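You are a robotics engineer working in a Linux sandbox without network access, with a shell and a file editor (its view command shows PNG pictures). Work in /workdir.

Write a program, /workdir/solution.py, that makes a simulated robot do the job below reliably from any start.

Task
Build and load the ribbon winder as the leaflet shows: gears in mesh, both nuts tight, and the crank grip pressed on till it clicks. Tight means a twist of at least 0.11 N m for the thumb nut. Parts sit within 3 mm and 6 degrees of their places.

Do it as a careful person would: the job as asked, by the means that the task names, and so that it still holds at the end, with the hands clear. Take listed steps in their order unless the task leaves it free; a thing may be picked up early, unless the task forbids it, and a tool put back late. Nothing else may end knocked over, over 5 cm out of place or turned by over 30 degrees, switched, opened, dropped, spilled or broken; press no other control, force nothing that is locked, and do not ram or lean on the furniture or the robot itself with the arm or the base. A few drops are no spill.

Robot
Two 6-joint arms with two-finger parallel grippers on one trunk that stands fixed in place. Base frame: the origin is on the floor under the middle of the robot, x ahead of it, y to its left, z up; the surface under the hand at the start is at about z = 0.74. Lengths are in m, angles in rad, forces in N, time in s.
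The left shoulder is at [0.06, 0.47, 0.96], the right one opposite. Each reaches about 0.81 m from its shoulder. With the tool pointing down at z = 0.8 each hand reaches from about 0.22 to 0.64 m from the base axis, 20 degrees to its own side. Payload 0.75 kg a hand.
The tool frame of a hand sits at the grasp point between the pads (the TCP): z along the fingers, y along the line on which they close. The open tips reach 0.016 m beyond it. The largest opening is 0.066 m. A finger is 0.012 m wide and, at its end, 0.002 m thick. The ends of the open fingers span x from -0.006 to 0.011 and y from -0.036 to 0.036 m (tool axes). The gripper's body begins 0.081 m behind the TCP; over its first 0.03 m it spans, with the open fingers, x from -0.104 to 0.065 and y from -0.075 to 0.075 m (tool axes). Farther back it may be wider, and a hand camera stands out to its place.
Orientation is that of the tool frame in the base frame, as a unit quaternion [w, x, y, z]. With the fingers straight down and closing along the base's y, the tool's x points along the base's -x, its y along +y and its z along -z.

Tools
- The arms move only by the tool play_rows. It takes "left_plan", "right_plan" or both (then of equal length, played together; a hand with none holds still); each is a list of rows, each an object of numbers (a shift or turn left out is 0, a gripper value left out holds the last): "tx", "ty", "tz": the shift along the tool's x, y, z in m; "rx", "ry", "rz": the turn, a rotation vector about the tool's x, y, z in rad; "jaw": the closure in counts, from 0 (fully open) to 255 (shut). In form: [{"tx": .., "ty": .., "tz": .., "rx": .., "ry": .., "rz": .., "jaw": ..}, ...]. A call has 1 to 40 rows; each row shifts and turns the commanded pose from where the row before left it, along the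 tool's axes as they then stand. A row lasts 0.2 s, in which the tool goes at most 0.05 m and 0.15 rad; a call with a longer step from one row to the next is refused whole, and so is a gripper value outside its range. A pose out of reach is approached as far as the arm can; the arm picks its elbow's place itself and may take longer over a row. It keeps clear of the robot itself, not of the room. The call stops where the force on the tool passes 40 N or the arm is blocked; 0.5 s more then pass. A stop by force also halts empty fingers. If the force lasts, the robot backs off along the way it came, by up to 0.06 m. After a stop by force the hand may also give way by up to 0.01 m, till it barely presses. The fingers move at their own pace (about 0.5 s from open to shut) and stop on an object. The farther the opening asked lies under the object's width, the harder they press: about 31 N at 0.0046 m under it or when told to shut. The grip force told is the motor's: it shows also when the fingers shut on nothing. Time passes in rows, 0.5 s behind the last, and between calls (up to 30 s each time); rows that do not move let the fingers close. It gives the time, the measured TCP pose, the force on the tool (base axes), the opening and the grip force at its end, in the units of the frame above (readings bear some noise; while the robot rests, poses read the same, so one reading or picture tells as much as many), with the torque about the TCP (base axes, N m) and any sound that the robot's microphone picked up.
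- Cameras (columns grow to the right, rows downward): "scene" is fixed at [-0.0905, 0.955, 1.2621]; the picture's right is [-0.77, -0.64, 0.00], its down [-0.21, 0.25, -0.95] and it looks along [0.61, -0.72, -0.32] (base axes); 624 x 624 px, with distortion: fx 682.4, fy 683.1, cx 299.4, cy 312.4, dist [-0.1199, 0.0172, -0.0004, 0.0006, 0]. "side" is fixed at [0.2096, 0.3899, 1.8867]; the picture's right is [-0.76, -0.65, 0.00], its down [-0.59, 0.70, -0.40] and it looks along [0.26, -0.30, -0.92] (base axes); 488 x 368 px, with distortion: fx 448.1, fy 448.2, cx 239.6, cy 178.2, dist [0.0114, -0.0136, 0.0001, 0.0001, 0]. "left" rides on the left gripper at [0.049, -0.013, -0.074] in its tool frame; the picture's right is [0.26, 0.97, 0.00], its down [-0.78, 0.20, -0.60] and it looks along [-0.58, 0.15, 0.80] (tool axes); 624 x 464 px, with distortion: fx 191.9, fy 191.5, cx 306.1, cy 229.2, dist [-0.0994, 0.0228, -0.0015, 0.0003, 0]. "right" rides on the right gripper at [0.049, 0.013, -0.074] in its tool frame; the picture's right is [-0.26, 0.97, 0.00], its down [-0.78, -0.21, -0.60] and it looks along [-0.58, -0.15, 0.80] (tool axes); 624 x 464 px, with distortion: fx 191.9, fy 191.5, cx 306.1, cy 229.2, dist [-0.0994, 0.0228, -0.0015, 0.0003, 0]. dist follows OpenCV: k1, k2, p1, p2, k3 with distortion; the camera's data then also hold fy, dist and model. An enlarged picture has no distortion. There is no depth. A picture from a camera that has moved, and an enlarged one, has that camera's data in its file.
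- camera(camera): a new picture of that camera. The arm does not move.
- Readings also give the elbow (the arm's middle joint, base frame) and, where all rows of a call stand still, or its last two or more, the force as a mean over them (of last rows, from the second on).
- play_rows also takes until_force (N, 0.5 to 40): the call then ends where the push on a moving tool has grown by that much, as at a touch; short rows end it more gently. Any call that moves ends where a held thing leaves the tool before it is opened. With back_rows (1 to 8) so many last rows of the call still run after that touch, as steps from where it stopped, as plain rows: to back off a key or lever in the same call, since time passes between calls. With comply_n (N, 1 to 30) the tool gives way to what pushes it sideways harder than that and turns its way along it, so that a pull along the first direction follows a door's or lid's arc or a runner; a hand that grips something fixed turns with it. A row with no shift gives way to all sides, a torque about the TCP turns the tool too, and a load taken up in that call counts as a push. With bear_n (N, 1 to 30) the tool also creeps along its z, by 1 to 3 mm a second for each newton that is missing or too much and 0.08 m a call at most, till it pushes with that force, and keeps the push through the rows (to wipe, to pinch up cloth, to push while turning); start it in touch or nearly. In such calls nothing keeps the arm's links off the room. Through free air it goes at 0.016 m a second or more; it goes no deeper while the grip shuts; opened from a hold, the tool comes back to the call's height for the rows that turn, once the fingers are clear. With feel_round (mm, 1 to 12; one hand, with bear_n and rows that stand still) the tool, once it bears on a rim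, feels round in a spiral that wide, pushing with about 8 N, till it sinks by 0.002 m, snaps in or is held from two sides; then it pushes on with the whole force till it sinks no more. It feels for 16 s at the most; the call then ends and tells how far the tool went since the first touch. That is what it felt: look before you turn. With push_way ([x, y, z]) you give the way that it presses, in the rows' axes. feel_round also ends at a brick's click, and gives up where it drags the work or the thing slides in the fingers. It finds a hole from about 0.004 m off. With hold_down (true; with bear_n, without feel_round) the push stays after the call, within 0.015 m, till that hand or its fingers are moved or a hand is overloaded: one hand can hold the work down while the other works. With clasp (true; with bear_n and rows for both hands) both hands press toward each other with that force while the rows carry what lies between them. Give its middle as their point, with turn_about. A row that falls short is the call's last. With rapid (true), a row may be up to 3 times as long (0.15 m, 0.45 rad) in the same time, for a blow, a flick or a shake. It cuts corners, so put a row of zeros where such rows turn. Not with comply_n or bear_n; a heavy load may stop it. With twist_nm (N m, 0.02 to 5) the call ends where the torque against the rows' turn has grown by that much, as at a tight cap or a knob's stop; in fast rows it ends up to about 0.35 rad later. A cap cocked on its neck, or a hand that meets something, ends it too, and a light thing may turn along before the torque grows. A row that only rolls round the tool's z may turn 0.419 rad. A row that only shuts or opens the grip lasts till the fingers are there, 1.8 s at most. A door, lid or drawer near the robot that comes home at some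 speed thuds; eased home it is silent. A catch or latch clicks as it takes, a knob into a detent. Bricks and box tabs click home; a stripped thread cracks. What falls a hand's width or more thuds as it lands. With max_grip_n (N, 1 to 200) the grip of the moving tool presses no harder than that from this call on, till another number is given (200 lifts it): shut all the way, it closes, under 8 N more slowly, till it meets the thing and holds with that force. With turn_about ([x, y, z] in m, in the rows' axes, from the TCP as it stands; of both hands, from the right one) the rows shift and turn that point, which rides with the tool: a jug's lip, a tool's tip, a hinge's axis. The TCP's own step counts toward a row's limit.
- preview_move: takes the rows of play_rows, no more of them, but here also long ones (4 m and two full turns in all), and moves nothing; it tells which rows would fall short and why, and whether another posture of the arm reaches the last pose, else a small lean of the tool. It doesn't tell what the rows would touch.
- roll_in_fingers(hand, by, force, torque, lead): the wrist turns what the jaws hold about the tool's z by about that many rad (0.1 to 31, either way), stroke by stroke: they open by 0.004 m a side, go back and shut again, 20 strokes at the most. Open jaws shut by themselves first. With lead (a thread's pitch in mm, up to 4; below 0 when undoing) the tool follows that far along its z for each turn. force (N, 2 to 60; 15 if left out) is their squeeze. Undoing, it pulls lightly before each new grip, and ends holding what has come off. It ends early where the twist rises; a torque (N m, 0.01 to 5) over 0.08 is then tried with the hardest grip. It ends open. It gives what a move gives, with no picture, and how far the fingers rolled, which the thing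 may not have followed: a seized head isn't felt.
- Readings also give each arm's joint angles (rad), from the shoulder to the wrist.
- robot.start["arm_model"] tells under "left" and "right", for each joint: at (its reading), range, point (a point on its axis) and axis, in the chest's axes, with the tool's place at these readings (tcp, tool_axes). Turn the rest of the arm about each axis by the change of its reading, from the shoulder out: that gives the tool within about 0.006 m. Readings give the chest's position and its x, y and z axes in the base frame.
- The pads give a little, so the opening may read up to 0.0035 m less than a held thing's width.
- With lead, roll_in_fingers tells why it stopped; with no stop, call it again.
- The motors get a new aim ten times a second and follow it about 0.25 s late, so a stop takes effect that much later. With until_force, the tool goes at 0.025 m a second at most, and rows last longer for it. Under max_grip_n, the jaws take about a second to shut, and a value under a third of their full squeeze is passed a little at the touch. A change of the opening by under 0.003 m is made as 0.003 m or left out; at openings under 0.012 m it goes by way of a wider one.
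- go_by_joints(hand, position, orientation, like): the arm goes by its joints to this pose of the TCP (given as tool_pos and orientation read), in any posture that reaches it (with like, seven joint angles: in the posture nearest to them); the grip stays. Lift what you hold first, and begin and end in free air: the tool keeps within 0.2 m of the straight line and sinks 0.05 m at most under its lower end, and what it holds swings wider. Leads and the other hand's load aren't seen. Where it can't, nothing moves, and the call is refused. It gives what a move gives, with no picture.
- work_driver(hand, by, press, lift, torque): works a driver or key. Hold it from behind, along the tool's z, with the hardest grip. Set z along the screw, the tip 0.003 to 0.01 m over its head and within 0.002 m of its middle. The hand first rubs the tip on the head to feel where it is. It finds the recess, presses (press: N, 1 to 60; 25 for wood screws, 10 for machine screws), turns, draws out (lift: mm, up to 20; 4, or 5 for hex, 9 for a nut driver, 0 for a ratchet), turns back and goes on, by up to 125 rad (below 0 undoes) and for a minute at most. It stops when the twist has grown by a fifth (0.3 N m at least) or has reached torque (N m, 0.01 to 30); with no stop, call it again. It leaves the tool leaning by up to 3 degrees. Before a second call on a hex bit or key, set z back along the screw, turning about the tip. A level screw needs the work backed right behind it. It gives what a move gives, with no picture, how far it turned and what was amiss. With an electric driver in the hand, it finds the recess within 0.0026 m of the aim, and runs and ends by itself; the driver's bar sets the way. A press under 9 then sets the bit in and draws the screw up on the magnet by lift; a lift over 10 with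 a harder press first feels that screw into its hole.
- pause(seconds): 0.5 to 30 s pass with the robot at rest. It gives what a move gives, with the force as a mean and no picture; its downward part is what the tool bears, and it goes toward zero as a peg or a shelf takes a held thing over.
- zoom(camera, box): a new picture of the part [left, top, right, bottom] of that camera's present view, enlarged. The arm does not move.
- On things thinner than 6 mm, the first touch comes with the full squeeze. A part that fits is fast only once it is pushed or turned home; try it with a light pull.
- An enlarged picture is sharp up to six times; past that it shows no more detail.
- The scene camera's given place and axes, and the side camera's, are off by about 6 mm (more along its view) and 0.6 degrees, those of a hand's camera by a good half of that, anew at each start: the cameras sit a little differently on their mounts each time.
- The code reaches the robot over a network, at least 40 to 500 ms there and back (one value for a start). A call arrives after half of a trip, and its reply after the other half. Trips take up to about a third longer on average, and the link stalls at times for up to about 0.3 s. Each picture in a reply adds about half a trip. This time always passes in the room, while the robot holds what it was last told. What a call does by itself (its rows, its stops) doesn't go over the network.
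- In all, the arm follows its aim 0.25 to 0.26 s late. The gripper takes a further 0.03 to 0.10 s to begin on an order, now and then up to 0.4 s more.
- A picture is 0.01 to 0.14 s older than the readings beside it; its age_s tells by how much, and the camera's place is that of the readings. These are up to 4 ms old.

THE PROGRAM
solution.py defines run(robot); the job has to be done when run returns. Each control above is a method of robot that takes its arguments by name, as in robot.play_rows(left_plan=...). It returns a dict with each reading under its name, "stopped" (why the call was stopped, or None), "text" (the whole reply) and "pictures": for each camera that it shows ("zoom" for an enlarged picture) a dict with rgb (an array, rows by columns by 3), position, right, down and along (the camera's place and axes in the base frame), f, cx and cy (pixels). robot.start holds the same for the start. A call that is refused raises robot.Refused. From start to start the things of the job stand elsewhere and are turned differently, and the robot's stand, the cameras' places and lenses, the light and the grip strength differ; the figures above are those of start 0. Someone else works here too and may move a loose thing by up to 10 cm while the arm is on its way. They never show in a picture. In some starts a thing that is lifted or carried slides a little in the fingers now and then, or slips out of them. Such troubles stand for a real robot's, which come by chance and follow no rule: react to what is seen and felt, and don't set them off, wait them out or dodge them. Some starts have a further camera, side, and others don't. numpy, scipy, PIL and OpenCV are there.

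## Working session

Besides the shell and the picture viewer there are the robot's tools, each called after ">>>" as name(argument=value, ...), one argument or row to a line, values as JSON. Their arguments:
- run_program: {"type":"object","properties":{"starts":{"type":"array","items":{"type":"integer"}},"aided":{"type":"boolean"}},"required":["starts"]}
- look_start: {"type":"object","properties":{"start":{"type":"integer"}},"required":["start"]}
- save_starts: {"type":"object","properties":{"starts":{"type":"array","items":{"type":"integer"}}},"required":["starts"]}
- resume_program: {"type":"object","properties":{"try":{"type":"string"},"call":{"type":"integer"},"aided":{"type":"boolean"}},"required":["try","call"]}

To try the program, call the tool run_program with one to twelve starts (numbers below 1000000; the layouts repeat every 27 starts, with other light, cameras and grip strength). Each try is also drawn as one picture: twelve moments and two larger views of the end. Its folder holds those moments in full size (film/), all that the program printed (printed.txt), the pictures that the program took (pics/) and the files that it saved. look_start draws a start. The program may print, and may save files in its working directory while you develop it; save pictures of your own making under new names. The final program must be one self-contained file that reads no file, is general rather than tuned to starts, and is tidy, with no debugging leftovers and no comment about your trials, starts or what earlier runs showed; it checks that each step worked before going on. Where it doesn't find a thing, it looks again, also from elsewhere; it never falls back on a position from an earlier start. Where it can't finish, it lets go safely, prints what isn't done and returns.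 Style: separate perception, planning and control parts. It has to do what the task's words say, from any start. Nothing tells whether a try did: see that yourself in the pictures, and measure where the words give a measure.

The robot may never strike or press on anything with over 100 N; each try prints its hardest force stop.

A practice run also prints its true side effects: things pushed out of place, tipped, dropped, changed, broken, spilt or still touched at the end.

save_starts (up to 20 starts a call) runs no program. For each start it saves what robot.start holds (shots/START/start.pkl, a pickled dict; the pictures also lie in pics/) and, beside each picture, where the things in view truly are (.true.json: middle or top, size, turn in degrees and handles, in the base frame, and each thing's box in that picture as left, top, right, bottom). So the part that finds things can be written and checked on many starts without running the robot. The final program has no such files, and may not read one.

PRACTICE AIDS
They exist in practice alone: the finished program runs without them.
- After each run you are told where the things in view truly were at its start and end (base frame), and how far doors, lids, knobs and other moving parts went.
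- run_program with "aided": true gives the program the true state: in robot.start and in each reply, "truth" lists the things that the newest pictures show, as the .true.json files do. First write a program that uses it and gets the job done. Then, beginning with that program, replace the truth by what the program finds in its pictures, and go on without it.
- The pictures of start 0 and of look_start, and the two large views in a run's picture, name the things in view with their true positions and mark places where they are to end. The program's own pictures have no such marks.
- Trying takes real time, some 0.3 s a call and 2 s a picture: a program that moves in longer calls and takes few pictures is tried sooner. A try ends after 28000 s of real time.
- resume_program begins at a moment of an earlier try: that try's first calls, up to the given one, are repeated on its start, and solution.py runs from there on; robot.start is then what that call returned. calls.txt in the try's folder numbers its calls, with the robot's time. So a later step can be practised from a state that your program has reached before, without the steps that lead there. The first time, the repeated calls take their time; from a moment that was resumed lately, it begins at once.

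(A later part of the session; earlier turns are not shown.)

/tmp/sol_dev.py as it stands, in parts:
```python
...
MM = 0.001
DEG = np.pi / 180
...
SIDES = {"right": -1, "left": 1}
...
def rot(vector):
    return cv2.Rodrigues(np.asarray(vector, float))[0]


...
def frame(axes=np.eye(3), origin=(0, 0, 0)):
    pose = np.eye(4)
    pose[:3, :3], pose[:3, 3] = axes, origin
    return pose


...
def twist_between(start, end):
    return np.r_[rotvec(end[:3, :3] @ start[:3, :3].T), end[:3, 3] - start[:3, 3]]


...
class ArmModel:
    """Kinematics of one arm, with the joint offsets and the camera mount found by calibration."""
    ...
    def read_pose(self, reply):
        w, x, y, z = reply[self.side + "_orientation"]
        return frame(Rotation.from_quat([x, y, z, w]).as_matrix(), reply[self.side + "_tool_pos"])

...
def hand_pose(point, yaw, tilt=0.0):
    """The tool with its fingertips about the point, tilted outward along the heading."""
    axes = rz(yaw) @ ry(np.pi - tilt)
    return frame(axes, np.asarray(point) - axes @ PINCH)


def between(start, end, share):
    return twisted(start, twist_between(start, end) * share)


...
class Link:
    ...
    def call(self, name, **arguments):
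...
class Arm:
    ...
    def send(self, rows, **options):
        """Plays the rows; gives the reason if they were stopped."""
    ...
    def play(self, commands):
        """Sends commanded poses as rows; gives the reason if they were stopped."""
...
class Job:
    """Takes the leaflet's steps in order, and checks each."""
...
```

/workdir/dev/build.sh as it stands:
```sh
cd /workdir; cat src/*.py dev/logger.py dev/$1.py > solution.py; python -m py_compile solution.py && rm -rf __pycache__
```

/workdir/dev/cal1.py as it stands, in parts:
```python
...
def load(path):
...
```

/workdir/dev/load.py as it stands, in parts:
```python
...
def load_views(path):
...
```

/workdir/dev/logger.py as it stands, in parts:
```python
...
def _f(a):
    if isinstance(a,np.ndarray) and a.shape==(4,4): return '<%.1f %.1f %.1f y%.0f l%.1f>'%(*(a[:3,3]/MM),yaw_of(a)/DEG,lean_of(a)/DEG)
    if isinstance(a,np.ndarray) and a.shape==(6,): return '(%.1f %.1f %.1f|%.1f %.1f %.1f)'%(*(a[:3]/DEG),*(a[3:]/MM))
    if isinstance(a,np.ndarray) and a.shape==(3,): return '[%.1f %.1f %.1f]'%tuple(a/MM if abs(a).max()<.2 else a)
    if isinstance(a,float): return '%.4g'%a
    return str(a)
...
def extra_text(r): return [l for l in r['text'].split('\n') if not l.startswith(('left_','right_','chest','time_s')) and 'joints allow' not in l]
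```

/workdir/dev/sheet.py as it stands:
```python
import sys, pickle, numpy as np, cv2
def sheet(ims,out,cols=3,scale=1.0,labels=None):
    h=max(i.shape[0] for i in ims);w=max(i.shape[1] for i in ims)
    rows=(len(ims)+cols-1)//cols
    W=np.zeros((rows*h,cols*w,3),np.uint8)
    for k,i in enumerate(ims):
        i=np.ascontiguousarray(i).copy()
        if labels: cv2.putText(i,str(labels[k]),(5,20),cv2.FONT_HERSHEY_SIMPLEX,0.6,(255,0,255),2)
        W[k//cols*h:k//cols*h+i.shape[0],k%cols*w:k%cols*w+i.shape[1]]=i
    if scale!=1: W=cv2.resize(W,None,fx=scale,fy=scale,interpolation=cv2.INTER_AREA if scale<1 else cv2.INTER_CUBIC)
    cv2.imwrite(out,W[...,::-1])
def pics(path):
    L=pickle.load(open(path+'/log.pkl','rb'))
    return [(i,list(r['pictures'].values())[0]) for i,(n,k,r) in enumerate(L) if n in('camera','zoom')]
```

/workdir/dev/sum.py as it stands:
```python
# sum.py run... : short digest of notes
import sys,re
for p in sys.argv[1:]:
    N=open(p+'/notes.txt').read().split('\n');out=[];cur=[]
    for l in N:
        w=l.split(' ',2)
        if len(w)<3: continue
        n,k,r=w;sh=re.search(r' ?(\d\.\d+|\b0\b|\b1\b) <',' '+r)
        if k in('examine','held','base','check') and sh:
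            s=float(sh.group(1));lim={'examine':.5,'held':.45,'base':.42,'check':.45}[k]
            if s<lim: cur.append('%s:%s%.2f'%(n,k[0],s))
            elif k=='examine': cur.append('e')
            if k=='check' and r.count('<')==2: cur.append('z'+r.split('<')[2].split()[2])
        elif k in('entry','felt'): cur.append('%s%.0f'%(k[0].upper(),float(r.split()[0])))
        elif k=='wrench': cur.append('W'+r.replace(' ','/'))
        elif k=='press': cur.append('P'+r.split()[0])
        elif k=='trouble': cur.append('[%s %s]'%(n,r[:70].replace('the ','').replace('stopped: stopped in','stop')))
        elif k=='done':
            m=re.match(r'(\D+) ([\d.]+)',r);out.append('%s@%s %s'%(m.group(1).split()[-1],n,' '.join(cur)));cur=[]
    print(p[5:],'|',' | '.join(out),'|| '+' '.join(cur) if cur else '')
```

```bash
cd /workdir; python dev/sum.py runs/042_* | sed 's/\( e\)\+/ e/g'; grep -n -B8 -A6 trouble runs/042_start18/notes.txt; grep -n -B8 -A8 trouble runs/041_start15/notes.txt; grep -n -B16 -A22 trouble runs/041_start12/notes.txt
```

```text
042_start1 | gear@94 e E-6 z1.2 | gear@135 e E-2 F-7 z-0.8 | spindle@179 e E-3 F-16 z-0.3 | core@213 e E-7 z-1.0 | flange@247 e E-8 z0.6 | nut@339 e P3 E-7 e W0.2507/6 z-1.8 | nut@434 e P3 E-4 P3 E-5 e W0.2289/17 z0.5 | grip@518 e E-7 P4 P0 P7 P0 | roll@549 e E-8 z-0.8 
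042_start17 | gear@81 e E-7 z0.7 | gear@109 e E-7 z-0.2 | spindle@147 e E-5 z0.2 | core@179 e E-6 z-0.0 | flange@215 e E-5 z-0.7 | nut@315 e P3 E-6 e W0.27/14 z-1.5 | nut@409 e P3 E-6 e W0.2801/11 z-0.4 | grip@507 e 455:h0.40 e E-6 P4 P0 P7 P0 | roll@541 e E-6 z-0.8 
042_start18 | gear@89 e E-6 z0.0 | gear@118 e E-9 z-0.5 | spindle@152 e E-8 z1.0 | core@184 e E-7 z-0.1 | flange@206 e E-7 z1.0 | nut@289 e P3 E-6 e W0.29/2 z-1.1 | nut@381 e P3 E-4 P3 E-8 e W0.2599/2 z-1.0 | grip@491 e [400 fingers did not get down to crank grip] 412:e0.46 e E-3 F-13 P4 P0 P7 P0 | roll@522 e E-8 z-1.0 
042_start19 | gear@81 e E-9 z-0.1 | gear@112 e E-6 z-0.8 | spindle@150 e E-9 z0.9 | core@185 e E-7 z-0.2 | flange@218 e E-6 z0.0 | nut@319 e P3 E-7 e W0.2602/15 z-1.9 | nut@394 e P3 E-6 e W0.2595/4 z-1.4 | grip@487 e E-7 P4 P0 P7 P0 | roll@519 e E-6 z-1.0 
170-381 check crank nut 0.7 <340.2 -78.0 777.8 y-75 l0.9> <-0.3 0.5 -1.0 y-0 l0.8>
171-381 done crank nut 761.3 (0.315, -0.004, 0.823, -23.0, 0) (0.335, -0.08, 0.784, -50.0, 0)
172-381 state crank_nut
173-384 base 0.62 <320.5 -8.1 740.7 y-75 l0.5> (-0.2 0.0 0.1|-0.4 0.6 -0.3)
174-386 base 0.56 <321.3 -8.0 740.8 y-75 l0.2> (0.2 -0.0 -0.1|0.8 0.1 0.0)
175-386 check large gear <340.3 -77.8 754.0 y-69 l0.2>
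176-389 examine crank grip 0.64 <709.9 -247.9 745.0 y-150 l89.1>
177-398 take crank grip (-0.5 0.8 -0.1|-1.9 -1.8 -5.8) 0.013 0.05295 <708.4 -256.6 757.5 y-179 l138.9>
178:400 trouble the fingers did not get down to the crank grip
179-404 base 0.69 <320.2 -8.5 742.1 y-75 l0.2>
180-407 base 0.62 <320.6 -8.1 741.1 y-75 l0.2> (-0.2 -0.1 0.0|0.4 0.4 -1.0)
181-409 base 0.58 <321.1 -7.9 740.9 y-75 l0.0> (0.2 -0.1 -0.2|0.5 0.2 -0.2)
182-409 check large gear <340.0 -77.8 753.9 y-73 l0.0>
183-412 examine crank grip 0.46 <708.3 -244.7 747.1 y35 l87.4>
184-421 take crank grip (-0.0 0.3 -0.0|-1.1 -0.5 -3.4) 0.013 0.05295 <707.8 -253.7 760.0 y-180 l142.3>
99-222 slide [0.1 -0.1 0.1] [-4.7 7.2 -1.0]
100-225 base 0.53 <400.1 -79.2 740.0 y-2 l0.2> (-0.4 -0.1 -0.1|0.2 -0.9 0.2)
101-225 check top flange 0.56 <394.5 -79.1 802.0 y-2 l0.4> <0.4 -0.4 -0.9 y-0 l0.2>
102-225 done top flange 468.4 (0.395, -0.08, 0.809, 48.0, 0)
103-225 state top_flange
104-229 examine spindle nut 0.6 <705.9 -278.6 758.2 y-0 l134.4>
105-236 take spindle nut (0.0 -0.1 -0.2|-0.4 -0.6 -0.0) 0.0245 0.0405 <698.1 -281.4 768.4 y-180 l148.0>
106-238 gap 0
107:238 trouble the spindle nut was missed
108-242 base 0.67 <400.9 -79.4 739.1 y-2 l0.3>
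109-245 examine spindle nut 0.66 <713.2 -269.6 738.0 y0 l2.0>
110-250 take spindle nut (-0.0 0.1 0.0|-0.5 -0.2 -1.1) 0.0245 0.0405 <711.1 -269.5 761.3 y-180 l152.0>
111-253 gap 0.0235
112-256 held spindle nut 0.69 <390.8 -188.6 761.1 y132 l0.2>
113-264 examine spindle nut 0.62 <391.0 -184.8 737.4 y-0 l0.1>
114-269 take spindle nut (0.2 -0.2 -0.1|0.7 0.5 0.2) 0.0245 0.0405 <391.0 -184.8 757.4 y-144 l179.9>
115-271 gap 0.0236
44-125 examine geared spindle 0.72 <633.9 128.3 754.6 y-0 l0.2>
45-133 take geared spindle (0.1 0.2 -0.1|-0.7 -0.3 -0.1) 0.01 0.026 <630.5 130.8 800.9 y144 l149.8>
46-135 gap 0.0086
47-138 held geared spindle 0.73 <374.6 -95.2 833.6 y-25 l0.2>
48-139 base 0.62 <381.7 -94.7 739.6 y34 l0.1> (0.1 -0.1 0.0|2.7 -2.1 0.4)
49-141 held geared spindle 0.65 <378.7 -97.1 834.0 y-26 l0.2>
50-141 base 0.59 <380.7 -94.0 740.3 y35 l0.3> (0.2 0.2 0.2|-1.0 0.6 0.6)
51-143 offer [-0.0 0.4 1.8]
52-145 entry -2.137 [2.3 -3.6 5.6]
53-146 felt -20.26 [-1.7 1.1 0.1]
54-147 slide [-0.5 0.9 57.5] [-1.1 6.6 -1.5]
55-149 slide [-0.9 -0.5 61.0] [1.4 0.0 -0.1]
56-151 slide [-1.1 -0.7 62.4] [0.1 2.2 -1.5]
57-153 slide [-0.9 -0.9 63.1] [2.9 -3.8 -1.6]
58-157 base 0.51 <379.7 -92.2 739.4 y35 l0.6> (0.4 -0.2 0.3|-1.0 1.9 -0.9)
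59-157 check geared spindle 0.59 <374.6 -95.4 760.5 y35 l0.5> <0.3 0.4 8.1 y0 l0.4>
60:157 trouble the geared spindle does not sit in its place
61-160 base 0.68 <378.6 -93.3 740.6 y34 l0.3>
62-168 take geared spindle (-0.2 0.3 -0.2|0.3 -0.8 -0.4) 0.01 0.026 <375.7 -94.0 807.3 y-134 l179.5>
63-170 gap 0.0087
64-173 held geared spindle 0.77 <373.2 -96.9 838.8 y34 l0.4>
65-174 base 0.69 <379.6 -92.2 740.7 y34 l0.8> (0.3 -0.6 -0.0|1.0 1.2 0.1)
66-176 held geared spindle 0.74 <375.3 -96.2 833.8 y34 l0.9>
67-176 base 0.68 <377.9 -93.3 740.0 y34 l0.6> (-0.3 0.2 0.0|-1.7 -1.1 -0.8)
68-178 offer [0.8 -0.5 3.0]
69-180 entry -7.032 [-2.5 -3.6 -2.7]
70-181 slide [0.8 0.3 56.2] [-2.0 -3.9 -2.4]
71-182 slide [1.3 -0.1 47.6] [-0.8 -1.9 -1.9]
72-183 slide [1.2 0.3 39.8] [-2.2 -1.1 -0.3]
73-184 slide [0.9 -0.1 32.1] [-0.6 -0.7 -1.2]
74-185 slide [1.1 0.2 24.8] [1.5 1.4 -0.7]
75-186 slide [1.0 0.0 16.7] [-0.4 -1.8 -1.7]
76-187 slide [1.2 0.2 10.3] [-3.0 -4.1 -1.6]
77-188 slide [1.1 0.3 6.6] [-1.7 -1.5 3.9]
78-189 slide [1.6 0.3 6.4] [-4.3 -7.0 6.8]
79-191 slide [2.4 0.2 5.4] [-4.3 -6.0 6.0]
80-195 slide [2.1 0.3 -1.1] [3.3 2.1 0.5]
81-199 base 0.65 <379.4 -91.7 739.6 y34 l0.3> (-0.2 0.1 0.1|1.5 1.5 -0.3)
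82-199 check geared spindle 0.55 <374.8 -95.6 752.4 y34 l0.5> <0.1 -0.6 -0.2 y0 l0.2>
```

View /workdir/runs/042_start18/film.png

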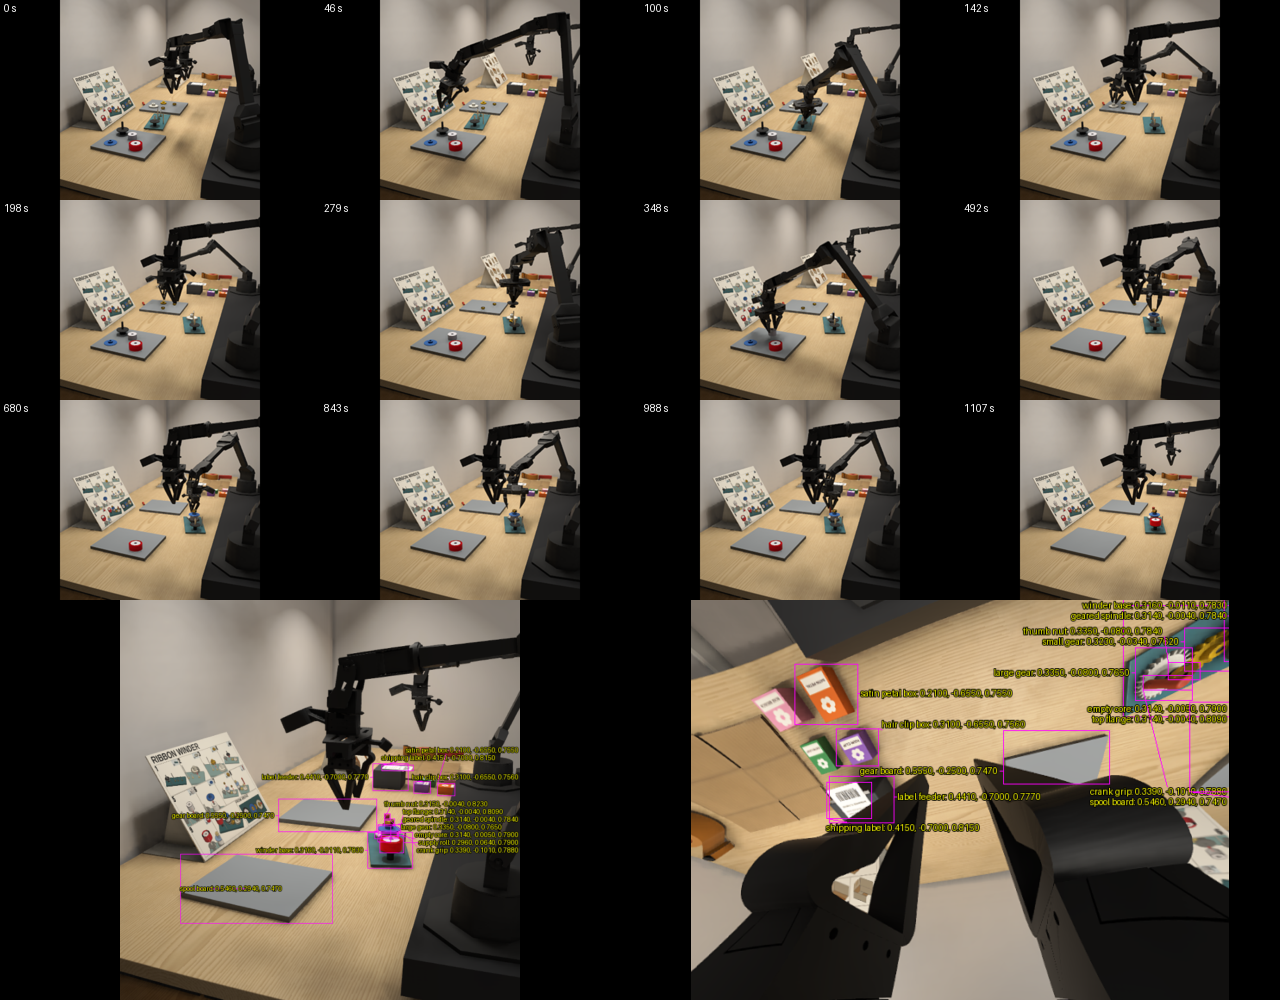

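```bash
cd /workdir && cat > dev/t.py <<'E'
from load import *
def go(path,lo,hi):
    M,V,poses,L=load_views(path);n=0;cmd={}
    for nm,a,r in L:
        if nm in('note','start'):
            if nm=='note' and lo<=n<=hi and a[0] in('entry','felt','slide'): print('    ',a[:2])
            continue
        n+=1
        if lo<=n<=hi and nm=='play_rows':
            h='left' if 'left_plan' in a else 'right';T=np.eye(4)
            for row in a[h+'_plan']: T=T@frame(rot([row.get(k,0) for k in('rx','ry','rz')]),[row.get(k,0) for k in('tx','ty','tz')])
            P=M[h].read_pose(r);print(n,h,'cmd d',P[:3,:3]@T[:3,3]/MM,'pos',P[:3,3]/MM,r[h+'_wrist_force'],r['stopped'],[l[:330] for l in r['text'].split('\n') if not l.startswith(('left_','right_','chest','time_s')) and 'joints allow' not in l] if 'feel_round' in a else '')
go('runs/041_start12',143,153);go('runs/041_start13',136,143)
E
python dev/t.py; grep -n -A4 felt runs/041_start13/notes.txt runs/042_start1/notes.txt | cut -c1-110
```

```text
143 left cmd d [0.02 0.17 0.08] pos [365.5 -98.4 870.5] [-0.7, 0.6, -0.8] None 
144 left cmd d [ 0.02  0.01 -5.73] pos [367.3 -98.1 867.5] [-0.5, 0.8, -1.2] None 
145 left cmd d [ 0.01  0.02 -3.99] pos [366.5 -99.3 866.6] [2.3, -3.6, 5.6] None 
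     ('entry', np.float64(-2.136983200103193))
146 left cmd d [0. 0. 0.] pos [362.  -95.8 848.4] [-1.7, 1.1, 0.1] stopped in row 2 (left hand): it sank and bears again, or is held from two sides; the commanded pose is now the measured one ['the left tool went since the first touch: [-0.003, 0.004, -0.0186]', 'stopped in row 2 (left hand): it sank and bears again, or is held from two sides; the commanded pose is now the measured one']
     ('felt', np.float64(-20.255017961566313))
147 left cmd d [ 0.16 -7.81 12.03] pos [364.4 -97.4 854. ] [-1.1, 6.6, -1.5] None 
     ('slide', array([-0.  ,  0.  ,  0.06]))
148 left cmd d [-3.06  1.67 -7.14] pos [364.9 -98.6 857.5] [3.0, 0.2, 5.6] None 
149 left cmd d [ 2.95 -1.29 12.91] pos [364.9 -98.9 857.5] [1.4, 0.0, -0.1] None 
     ('slide', array([-0.  , -0.  ,  0.06]))
150 left cmd d [-3.09  1.58 -9.34] pos [364.9 -98.9 859. ] [2.6, -1.2, 2.7] None 
151 left cmd d [ 2.91 -1.28 12.9 ] pos [364.9 -99.3 858.9] [0.1, 2.2, -1.5] None 
     ('slide', array([-0.  , -0.  ,  0.06]))
152 left cmd d [ -3.09   1.55 -11.42] pos [365.4 -99.1 859.8] [4.1, -3.5, 1.8] None 
153 left cmd d [ 2.96 -1.23 12.89] pos [365.4 -99.2 859.6] [2.9, -3.8, -1.6] None 
     ('slide', array([-0.  , -0.  ,  0.06]))
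136 left cmd d [0. 0. 0.] pos [456.8 -73.4 839.9] [3.6, -5.0, 5.9] stopped in row 2 (left hand): it sank and bears again, or is held from two sides; the commanded pose is now the measured one ['the left tool went since the first touch: [0.0003, 0.0001, -0.0255]', 'stopped in row 2 (left hand): it sank and bears again, or is held from two sides; the commanded pose is now the measured one']
     ('felt', np.float64(-32.127955073092906))
137 left cmd d [-1.1   0.29 -0.85] pos [455.8 -72.3 831.3] [-0.9, 1.4, -3.2] None 
     ('slide', array([ 0.  , -0.  ,  0.03]))
138 left cmd d [ 0.07 -0.07 -8.44] pos [456.  -72.5 830.4] [2.6, -5.2, 1.8] None 
     ('slide', array([0.  , 0.  , 0.03]))
139 left cmd d [ -1.95   1.03 -10.93] pos [455.9 -72.5 821.1] [5.5, -8.2, 2.0] None 
140 left cmd d [ 1.81 -0.87 10.12] pos [455.8 -72.  819.6] [9.4, -12.2, -2.3] None 
     ('slide', array([ 0.  , -0.  ,  0.02]))
141 left cmd d [  0.13  -0.08 -10.84] pos [456.  -72.8 817. ] [-0.1, 0.7, 0.4] None 
     ('slide', array([0.  , 0.  , 0.02]))
142 left cmd d [ 0.02 -0.02 -2.52] pos [455.6 -72.7 815.3] [3.0, -3.7, -0.3] None 
     ('slide', array([0.  , 0.  , 0.02]))
143 left cmd d [ -2.07   1.23 -11.81] pos [455.8 -72.8 808.5] [3.5, -4.5, 0.3] None 
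runs/041_start13/notes.txt:32:103 felt -8.187 [0.3 -0.1 0.3]
runs/041_start13/notes.txt-33-104 slide [-1.2 0.3 6.1] [-3.2 -2.8 -0.4]
runs/041_start13/notes.txt-34-105 slide [-1.3 0.2 5.7] [-3.2 -2.8 0.0]
runs/041_start13/notes.txt-35-107 slide [-0.9 0.1 0.8] [3.7 3.6 3.3]
runs/041_start13/notes.txt-36-110 base 0.72 <455.1 -86.1 737.7 y-121 l0.1> (-0.1 -0.2 -0.0|0.3 0.0 0.2)
--
runs/041_start13/notes.txt:49:136 felt -32.13 [3.6 -5.0 5.9]
runs/041_start13/notes.txt-50-137 slide [0.7 -0.1 31.4] [-0.9 1.4 -3.2]
runs/041_start13/notes.txt-51-138 slide [0.7 0.3 30.6] [2.6 -5.2 1.8]
runs/041_start13/notes.txt-52-140 slide [0.2 -0.2 19.7] [9.4 -12.2 -2.3]
runs/041_start13/notes.txt-53-141 slide [0.8 0.7 17.2] [-0.1 0.7 0.4]
--
runs/042_start1/notes.txt:31:122 felt -6.821 [-1.9 -1.9 0.4]
runs/042_start1/notes.txt-32-123 slide [-2.6 0.4 9.3] [-1.5 -3.3 4.9]
runs/042_start1/notes.txt-33-125 slide [-3.2 0.8 8.2] [-2.5 -3.2 4.7]
runs/042_start1/notes.txt-34-127 slide [-2.7 0.6 7.1] [-2.8 -5.8 5.6]
runs/042_start1/notes.txt-35-131 slide [-1.5 0.1 1.6] [0.2 0.5 0.7]
--
runs/042_start1/notes.txt:50:162 felt -15.76 [0.0 1.4 -0.3]
runs/042_start1/notes.txt-51-163 slide [1.4 2.7 54.2] [5.7 -7.6 2.7]
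runs/042_start1/notes.txt-52-164 slide [0.3 0.6 49.5] [2.6 -3.8 1.5]
runs/042_start1/notes.txt-53-165 slide [1.3 2.1 48.3] [1.0 -1.9 2.3]
runs/042_start1/notes.txt-54-167 slide [-0.6 -1.1 36.4] [2.1 -2.0 -1.2]
```

```bash
cd /workdir && cat > dev/t.py <<'E'
from load import *
def go(path,h,every):
    M,V,poses,L=load_views(path);n=0;C=M[h].read_pose(L[0][2]);k=0
    for nm,a,r in L:
        if nm in('note','start'): continue
        n+=1
        if nm=='play_rows' and h+'_plan' in a:
            for row in a[h+'_plan']: C=C@frame(rot([row.get(k,0) for k in('rx','ry','rz')]),[row.get(k,0) for k in('tx','ty','tz')])
            P=M[h].read_pose(r);d=twist_between(P,C);k+=1
            if r['stopped']: C=P;print(n,'STOP')
            elif len(a[h+'_plan'])>12 : print(n,(P[:3,3]/MM).round(),d[:3]/DEG,(d[3:]/MM).round(1))
go('runs/041_start12','left',1)
E
python dev/t.py | head -60
```

```text
17 [276. 204. 904.] [-1.65 -0.13 -0.23] [-0.4 -4.6  9. ]
23 [500. 378. 979.] [-0.99 -0.48 -0.05] [ 1.  -0.8  2.4]
25 [501. 172. 971.] [-1.49 -0.26  0.03] [-0.5 -1.2  7.3]
27 [446. 101. 957.] [-2.35 -0.5   0.19] [-0.5 -0.9 15.9]
31 [ 306.  454. 1022.] [-0.85  0.41 -0.36] [-0.6 -0.4 -1.6]
124 [629. 127. 816.] [-1.58 -0.73 -0.12] [-0.5 -3.9 12.3]
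127 [627. 123. 837.] [-1.37 -0.54 -0.14] [-0.3 -3.1 10.3]
132 [627. 122. 804.] [-1.69 -0.26  0.16] [-1.4 -4.7 10.5]
137 [365. -96. 877.] [-2.44  0.13 -0.26] [-3.8 -4.3 23.6]
146 STOP
148 [365. -99. 858.] [-0.1   0.4  -0.35] [-6.1 -3.3 -4.1]
150 [365. -99. 859.] [ 0.04  0.02 -0.22] [-6.1 -2.9 -2.1]
152 [365. -99. 860.] [-0.05  0.08 -0.24] [-6.5 -2.7 -1.5]
158 [ 307.  456. 1018.] [ 1.35  0.38 -0.2 ] [ 0.4 -1.5 -0.2]
202 [534. 126. 806.] [ 0.24 -0.63  0.15] [1.  0.3 3.6]
216 [372. -96. 867.] [-0.74 -0.16 -0.12] [-1.2 -1.   4.9]
233 [367. -97. 805.] [ 0.55 -0.03  0.11] [-0.9  2.7 -4.8]
240 [647. 214. 807.] [ 0.61 -0.79  0.13] [1.8 1.7 5.4]
252 [369. -98. 865.] [-0.46 -0.38  0.03] [0.5 0.4 5.5]
266 [ 364. -100.  826.] [1.12 0.42 0.34] [-3.2  3.5 -9.9]
273 [ 304.  458. 1016.] [ 1.54  0.48 -0.2 ] [ 1.3 -0.9  0.1]
528 [568. 228. 802.] [ 0.53 -1.25 -0.07] [3.2 0.6 5.2]
539 [303. -27. 794.] [-0.13  0.03 -0.29] [-0.9  0.9  0.4]
549 [ 301.  456. 1013.] [ 1.85  0.39 -0.5 ] [3.1 0.2 1.4]
```

```bash
cd /workdir && cat > dev/sync.py <<'E'
@guarded
def run(robot):
    job=Job(robot)
    for side,sign in SIDES.items():
        arm=job.arms[side];r=job.link.reply
        P0=arm.model.read_pose(r)
        r=job.link.call('go_by_joints',hand=side,position=list(r[side+'_tool_pos']),orientation=list(r[side+'_orientation']),like=list(r[side+'_joint angles']))
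        print(side,extra_text(r),r['stopped'],r['time_s'],_f(twist_between(P0,arm.model.read_pose(r))))
        def tour():
            for p in ((0.3,sign*0.45,1.0),(0.4,sign*0.05,0.95),(0.55,sign*.3,.95)):
                goal=hand_pose(p,0);arm.play([between(arm.command,goal,s) for s in np.linspace(.1,1,10)]+[goal]*2)
                print('  ',_f(twist_between(arm.model.read_pose(job.link.reply),arm.command)))
        tour()
        arm.play([hand_pose((0.3,sign*0.45,1.0),0)])
        print('  stop',arm.send([{'tz':-.01}]*8,until_force=.5))
        tour()
        arm.play([hand_pose((0.3,sign*0.45,1.0),0)])
E
sh dev/build.sh sync
```

```text
(no output)
```

>>> run_program(
  starts=[12],
  aided=true,
)

```text
start 12: the program ran to its end; ended at 54 s after 20 calls; force stops 0; side effects: none; picture: runs/043_start12/film.png
truly, at the start (base frame, m): winder base middle [0.591, -0.077, 0.783], turned 41.0 degrees; large gear middle [0.662, -0.319, 0.766], turned -2.0 degrees; small gear middle [0.554, -0.39, 0.763], turned 103.0 degrees; geared spindle middle [0.633, 0.126, 0.785], turned 134.0 degrees; empty core middle [0.545, 0.14, 0.766], turned -90.0 degrees; top flange middle [0.656, 0.223, 0.76], turned 16.0 degrees; supply roll middle [0.57, 0.238, 0.766], turned 163.0 degrees; thumb nut middle [0.531, -0.246, 0.76], turned 74.0 degrees; thumb nut middle [0.623, -0.399, 0.76], turned -33.0 degrees; crank grip middle [0.501, -0.316, 0.761], turned -126.0 degrees; gear board middle [0.614, -0.346, 0.747], turned -97.0 degrees
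truly, at the end (base frame, m): winder base middle [0.591, -0.077, 0.783], turned 41.0 degrees; large gear middle [0.662, -0.319, 0.766], turned -2.0 degrees; small gear middle [0.554, -0.39, 0.763], turned 103.0 degrees; geared spindle middle [0.633, 0.126, 0.785], turned 134.0 degrees; empty core middle [0.545, 0.14, 0.766], turned -90.0 degrees; top flange middle [0.656, 0.223, 0.76], turned 16.0 degrees; supply roll middle [0.57, 0.238, 0.766], turned 163.0 degrees; thumb nut middle [0.531, -0.246, 0.76], turned 74.0 degrees; thumb nut middle [0.623, -0.399, 0.76], turned -33.0 degrees; crank grip middle [0.501, -0.316, 0.761], turned -126.0 degrees; satin petal box middle [0.26, -0.755, 0.755], turned -91.0 degrees; hair clip box middle [0.36, -0.755, 0.756], turned -90.0 degrees; gear board middle [0.614, -0.346, 0.747], turned -97.0 degrees; shipping label middle [0.465, -0.8, 0.815], turned -90.0 degrees
right [] None 1.0 (-0.1 0.1 -0.0|0.1 0.2 -1.0)
   (0.2 -1.0 0.1|-2.5 -2.1 4.2)
   (1.0 -0.5 0.1|0.0 3.5 8.0)
   (0.5 -0.9 0.2|1.9 0.0 6.0)
  stop stopped in row 1 (right hand): the force on the tool changed by as much as was asked; the commanded pose now lies on the row's line, as far along as the tool got
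   (0.1 -0.3 0.0|0.8 0.3 4.4)
   (0.5 0.1 -0.1|1.6 2.4 3.1)
   (0.2 0.1 0.1|3.3 0.0 0.6)
left [] None 27.8 (0.0 0.0 0.0|0.2 0.3 -1.1)
   (-0.1 -1.5 0.1|0.2 -1.2 6.0)
   (-0.8 -0.7 0.1|2.1 -2.7 7.6)
   (-0.5 -0.9 -0.0|3.5 0.4 8.3)
  stop stopped in row 1 (left hand): the force on the tool changed by as much as was asked; the commanded pose now lies on the row's line, as far along as the tool got
   (-0.2 -0.9 0.1|-0.7 -0.5 4.6)
   (-0.6 0.1 0.2|-1.6 -2.6 3.3)
   (-0.3 -0.0 0.1|0.3 0.8 0.8)
```

```bash
cd /workdir && cat > dev/t.py <<'E'
from load import *
for path in sorted(glob.glob('runs/04[12]_*')):
    L=pickle.load(open(path+'/log.pkl','rb'));M={h:ArmModel(h,L[0][2]) for h in SIDES};seq=[];free=[]
    for nm,a,r in L:
        if nm=='note' and a[0]=='stroke': free.append(a[2])
        if nm=='note' and a[0]=='wrench': print(path[5:],'free %.2f'%np.median(free),' '.join('%d'%round(100*t) for t,_ in seq),'| turned %.2f'%(seq[-1][1]-seq[0][1]));seq=[];free=[]
        if nm=='play_rows' and 'right_plan' in a and len(a['right_plan'])==2 and abs(a['right_plan'][0].get('rz',0)-.01)<1e-6 and len(a['right_plan'][0])==1:
            seq.append((-np.array(r['right_ft_torque'])@M['right'].read_pose(r)[:3,2],r['right_joint angles'][6]))
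E
python dev/t.py
```

```text
041_start12 free 0.04 16 15 17 18 22 21 23 22 24 19 23 23 24 23 20 26 | turned 0.29
041_start12 free 0.03 14 15 14 15 18 22 21 18 22 19 20 22 25 | turned 0.23
041_start13 free 0.02 7 11 11 10 12 9 14 15 16 17 22 18 17 20 20 23 21 23 | turned 0.33
041_start13 free 0.02 20 22 22 18 22 23 21 20 32 | turned 0.16
041_start14 free 0.02 15 13 18 20 20 19 22 22 22 25 | turned 0.17
041_start14 free 0.04 16 14 13 17 21 15 15 21 18 20 22 22 24 20 32 | turned 0.27
041_start15 free 0.00 10 16 15 10 18 19 18 21 16 19 23 21 25 | turned 0.23
041_start15 free 0.02 13 13 10 11 14 13 15 19 21 19 18 18 18 19 22 20 21 25 | turned 0.33
042_start1 free 0.01 16 19 14 22 18 22 26 | turned 0.11
042_start1 free 0.01 11 14 16 13 11 12 17 18 14 19 21 21 16 22 19 24 21 22 | turned 0.34
042_start17 free 0.00 12 14 11 9 16 13 19 17 16 15 19 14 15 19 27 | turned 0.28
042_start17 free 0.03 19 22 20 14 17 3 17 11 14 19 21 28 | turned 0.22
042_start18 free 0.00 14 24 29 | turned 0.04
042_start18 free 0.02 18 25 26 | turned 0.04
042_start19 free 0.02 12 8 13 13 17 16 18 17 13 20 22 22 15 22 22 26 | turned 0.29
042_start19 free 0.03 19 21 25 24 26 | turned 0.08
```

```bash
cd /workdir && grep -n -A40 'done crank nut' runs/038_start4/notes.txt | cut -c1-150 | head -30; python - <<'E'
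import sys;sys.path.insert(0,'dev')
from load import *
L=pickle.load(open('runs/038_start4/log.pkl','rb'));n=0;last=None
print(ArmModel('right',L[0][2]).shoulder)
for nm,a,r in L:
    if nm in('note','start'): continue
    n+=1
    for t in r.get('truth',[]):
        if t['name']=='crank grip' and t['centre']!=last: print(n,t['centre'],t.get('yaw'),t.get('tilt'));last=t['centre']
print([ (t['name'],t['centre'],t.get('yaw')) for t in L[0][2]['truth'] if 'board' in t['name']])
E
```

```text
149:408 done crank nut 821.1 (0.322, -0.035, 0.784, 122.0, 0) (0.4, -0.032, 0.823, -44.0, 0)
150-408 state crank_nut
151-411 base 0.6 <391.6 -30.0 737.2 y-177 l0.5> (-0.0 -0.3 -0.4|-0.6 -0.2 0.4)
152-413 base 0.65 <392.9 -29.9 737.0 y-177 l0.5> (-0.1 -0.1 0.2|1.2 0.1 -0.2)
153-413 check large gear <320.7 -34.2 750.3 y-65 l0.5>
154-416 examine crank grip 0.73 <623.4 -89.2 742.0 y144 l87.8>
155-424 take crank grip (-0.5 -0.0 0.4|-1.2 -1.3 -2.3) 0.014 0.03 <639.5 -64.1 755.5 y-120 l137.4>
156-427 trouble the fingers did not get down to the crank grip
157-431 base 0.69 <393.0 -30.4 738.0 y-177 l0.4>
158-434 base 0.58 <392.7 -29.8 737.1 y-177 l0.2> (0.2 -0.3 -0.0|-0.4 0.6 -0.9)
159-436 base 0.64 <392.7 -30.1 737.7 y-176 l0.5> (-0.6 -0.0 0.1|0.0 -0.3 0.6)
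160-436 check large gear <320.4 -34.4 750.8 y-64 l0.5>
161-439 examine crank grip 0 <637.8 -68.9 743.0 y0 l0.0>
162-457 examine crank grip 0.79 <655.6 18.7 744.5 y-2 l89.5>
163-457 trouble the crank grip lies where no hand can take it
164-462 base 0.71 <392.8 -30.3 738.2 y-177 l0.4>
165-465 base 0.56 <391.4 -29.7 737.1 y-177 l0.4> (-0.1 0.1 -0.1|-1.4 0.5 -1.1)
166-467 base 0.67 <392.5 -30.1 737.1 y-177 l0.7> (-0.5 -0.1 0.2|1.1 -0.3 0.0)
167-467 check large gear <320.3 -34.4 750.6 y-65 l0.7>
168-471 examine crank grip 0.82 <656.1 19.2 744.2 y177 l89.1>
169-471 trouble the crank grip lies where no hand can take it
170-476 base 0.69 <392.8 -30.4 738.2 y-177 l0.4>
171-479 base 0.57 <392.3 -29.9 737.3 y-177 l0.1> (0.0 -0.3 -0.0|-0.5 0.5 -1.0)
172-481 base 0.68 <392.7 -30.0 737.2 y-177 l0.5> (-0.5 0.1 0.0|0.5 -0.1 -0.1)
173-481 check large gear <320.5 -34.2 750.5 y-65 l0.5>
174-485 examine crank grip 0.81 <655.7 19.2 744.0 y177 l88.8>
175-485 trouble the crank grip lies where no hand can take it
176-490 base 0.69 <393.1 -30.0 738.1 y-177 l0.4>
177-493 base 0.59 <392.7 -29.6 737.2 y-177 l0.2> (0.1 -0.3 -0.0|-0.4 0.4 -0.9)
178-495 base 0.66 <392.4 -30.0 737.2 y-177 l0.5> (-0.6 0.1 0.1|-0.2 -0.4 0.0)
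[ 0.06 -0.47  0.96]
1 [0.637, -0.075, 0.747] 152.0 89
438 [0.655, -0.008, 0.747] 175.0 89
[]
```

```bash
cd /workdir && cat dev/trace.py | head -20; python dev/trace.py runs/042_start18 389 402 right 'crank grip' | cut -c1-200; python dev/trace.py runs/042_start18 412 428 right 'crank grip' | cut -c1-200; python dev/trace.py runs/038_start4 417 430 right 'crank grip' | cut -c1-200
```

```text
from load import *
M,V,poses,L=load_views(sys.argv[1]);lo,hi=map(int,sys.argv[2:4]);n=n0(L);h=sys.argv[4];name=sys.argv[5] if len(sys.argv)>5 else None
for nm,a,r in L:
    if nm in('note','start'): continue
    n+=1
    if lo<=n<=hi and 'time_s' in r:
        t=[(*x['centre'],x.get('yaw'),x.get('tilt')) for x in r.get('truth',[]) if x['name']==name];T=M[h].true_pose(r)
        print(n,nm[:5],r['time_s'],np.round(apply(T,PINCH)/MM,1),'%.1f'%(np.arccos(-T[2,2])/DEG),r[h+'_finger_gap'],r[h+'_gripper_force'],r[h+'_wrist_force'],*t,r['stopped'] or '')
390 play_ 791.4 [ 699.8 -257.2  785.1] 32.7 0.0528 0.1 [-2.7, -1.1, -0.2] (0.71, -0.268, 0.747, -145.0, 89) 
391 play_ 794.3 [ 717.  -251.2  760.8] 41.1 0.0528 0.0 [-0.7, -1.0, -0.4] (0.71, -0.268, 0.747, -145.0, 89) 
392 play_ 796.3 [ 717.3 -254.8  758.3] 41.3 0.0528 0.1 [1.9, 1.9, -0.6] (0.71, -0.268, 0.747, -145.0, 89) 
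393 play_ 797.9 [ 716.7 -256.   758.1] 41.2 0.0528 0.2 [1.6, 0.2, -0.4] (0.71, -0.268, 0.747, -145.0, 89) 
394 play_ 799.7 [ 715.1 -256.3  757.1] 40.7 0.0528 0.0 [2.1, 1.2, -1.3] (0.71, -0.268, 0.747, -145.0, 89) 
395 play_ 801.3 [ 716.5 -256.3  758. ] 41.1 0.0528 0.1 [1.5, 0.7, -0.5] (0.71, -0.268, 0.747, -145.0, 89) 
396 play_ 803.7 [ 717.4 -256.8  749. ] 41.2 0.0528 0.1 [-2.7, -2.2, 1.9] (0.712, -0.267, 0.747, -145.0, 89) 
397 play_ 805.8 [ 718.4 -255.8  749. ] 41.4 0.0528 0.0 [-5.4, -3.4, 2.2] (0.712, -0.267, 0.747, -145.0, 89) 
398 play_ 807.8 [ 718.2 -256.   749. ] 41.8 0.0528 0.0 [11.3, 4.0, 3.4] (0.712, -0.267, 0.747, -145.0, 89) 
399 play_ 809.8 [ 718.1 -256.6  749.1] 41.3 0.0528 0.0 [-1.4, -1.2, 0.9] (0.712, -0.267, 0.747, -145.0, 89) 
400 play_ 812.0 [ 719.4 -255.8  749.3] 41.9 0.0528 0.0 [-6.1, -3.0, 5.9] (0.713, -0.267, 0.747, -146.0, 90) 
401 play_ 813.2 [ 720.  -259.3  749.6] 41.6 0.065 0.0 [-8.1, -5.5, 5.9] (0.712, -0.267, 0.747, -144.0, 89) 
402 play_ 817.9 [ 719.3 -260.8  856.4] 41.2 0.0658 0.1 [7.4, 2.7, 0.3] (0.712, -0.267, 0.747, -144.0, 89) 
413 play_ 857.7 [ 719.2 -249.2  769.7] 40.6 0.0528 0.0 [-3.4, -0.8, 1.3] (0.712, -0.267, 0.747, -144.0, 89) 
414 play_ 860.6 [ 718.4 -251.7  768.6] 38.1 0.0528 0.0 [-10.6, -5.7, 2.6] (0.712, -0.267, 0.747, -144.0, 89) 
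415 play_ 862.6 [ 717.4 -252.2  765.6] 38.3 0.0528 0.0 [3.8, 1.1, -0.3] (0.712, -0.267, 0.747, -144.0, 89) 
416 play_ 864.7 [ 714.3 -252.5  760.6] 37.8 0.0528 0.1 [5.1, 2.0, -0.3] (0.712, -0.267, 0.747, -144.0, 89) 
417 play_ 866.3 [ 713.2 -253.8  759.7] 37.6 0.0528 0.1 [1.6, 1.1, 0.1] (0.712, -0.267, 0.747, -144.0, 89) 
418 play_ 867.9 [ 713.7 -254.9  760.3] 37.5 0.0528 0.0 [-9.1, -4.8, 0.8] (0.712, -0.267, 0.747, -144.0, 89) 
419 play_ 870.3 [ 715.9 -254.2  748.5] 38.1 0.0528 0.9 [-5.0, -2.9, 1.3] (0.712, -0.267, 0.747, -144.0, 89) 
420 play_ 871.9 [ 715.9 -254.1  748.3] 38.0 0.0526 0.1 [2.1, 1.3, 3.8] (0.712, -0.267, 0.747, -144.0, 89) 
421 play_ 873.5 [ 715.8 -254.2  748.6] 38.0 0.0528 0.6 [-6.4, -3.6, 2.5] (0.712, -0.267, 0.747, -144.0, 89) 
422 play_ 875.2 [ 716.  -253.9  748.2] 38.1 0.0523 0.1 [-4.3, -1.9, 6.9] (0.712, -0.267, 0.747, -144.0, 89) 
423 play_ 877.2 [ 716.1 -253.7  748.6] 38.3 0.0526 0.0 [1.4, 0.3, 6.0] (0.712, -0.267, 0.747, -144.0, 89) 
424 play_ 879.2 [ 716.4 -253.5  748.8] 38.0 0.0526 0.0 [-5.9, -1.7, 4.8] (0.712, -0.267, 0.747, -144.0, 89) 
425 play_ 880.6 [ 716.6 -250.4  747.7] 38.4 0.0122 25.0 [8.0, 4.9, 4.4] (0.721, -0.253, 0.748, -90.0, 88) 
426 play_ 882.9 [ 712.1 -251.2  755.9] 37.4 0.0122 25.5 [-1.8, -0.9, -2.2] (0.717, -0.253, 0.756, -90.0, 89) 
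427 play_ 889.6 [ 468.1 -280.1  778. ] 34.1 0.0122 25.0 [2.3, -0.1, -0.6] (0.461, -0.274, 0.777, -3.0, 96) 
417 play_ 846.8 [631.9 -71.4 772.1] 37.7 0.03 0.1 [5.7, 3.4, -0.5] (0.637, -0.075, 0.747, 152.0, 89) 
418 play_ 849.6 [644.9 -54.6 758.4] 42.7 0.03 0.1 [-9.8, -5.3, 1.0] (0.637, -0.075, 0.747, 152.0, 89) 
419 play_ 851.1 [645.8 -54.8 758.2] 43.1 0.03 0.0 [7.0, 3.6, -1.5] (0.637, -0.075, 0.747, 152.0, 89) 
420 play_ 852.8 [644.3 -58.2 753.3] 42.5 0.03 0.1 [-5.1, -2.2, -1.3] (0.637, -0.075, 0.747, 152.0, 89) 
421 play_ 854.7 [645.9 -57.7 756.1] 42.9 0.03 0.0 [0.2, 0.4, -1.8] (0.637, -0.075, 0.747, 152.0, 89) 
422 play_ 857.1 [645.8 -57.5 744.6] 42.8 0.03 0.1 [-9.3, -5.0, 0.4] (0.637, -0.075, 0.747, 152.0, 89) 
423 play_ 858.6 [647.4 -58.  745.1] 42.8 0.03 0.1 [-9.2, -6.0, 2.3] (0.637, -0.075, 0.747, 152.0, 89) 
424 play_ 860.2 [646.8 -57.1 743.6] 43.0 0.03 0.2 [-7.0, -3.5, 2.3] (0.637, -0.075, 0.747, 152.0, 89) 
425 play_ 861.9 [647.1 -57.5 744. ] 43.0 0.03 0.0 [4.3, 2.5, -1.0] (0.637, -0.075, 0.747, 152.0, 89) 
426 play_ 863.9 [646.9 -56.9 743.7] 43.2 0.03 0.1 [0.6, 1.4, -0.7] (0.637, -0.075, 0.747, 152.0, 89) 
427 play_ 865.8 [648.5 -56.  746. ] 43.3 0.03 0.1 [-13.0, -6.5, 3.0] (0.637, -0.075, 0.747, 152.0, 89) 
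428 play_ 867.4 [648.6 -56.  746.2] 43.3 0.0459 0.1 [1.6, 1.0, -0.5] (0.637, -0.075, 0.747, 152.0, 89) 
429 play_ 871.8 [648.6 -55.1 853.2] 43.1 0.0459 0.1 [6.7, 3.8, -1.0] (0.637, -0.075, 0.747, 152.0, 89) 
430 play_ 875.0 [392.4 -36.6 868.9] 15.5 0.0459 0.1 [-0.2, 0.7, -0.9] (0.637, -0.075, 0.747, 152.0, 89) 
```

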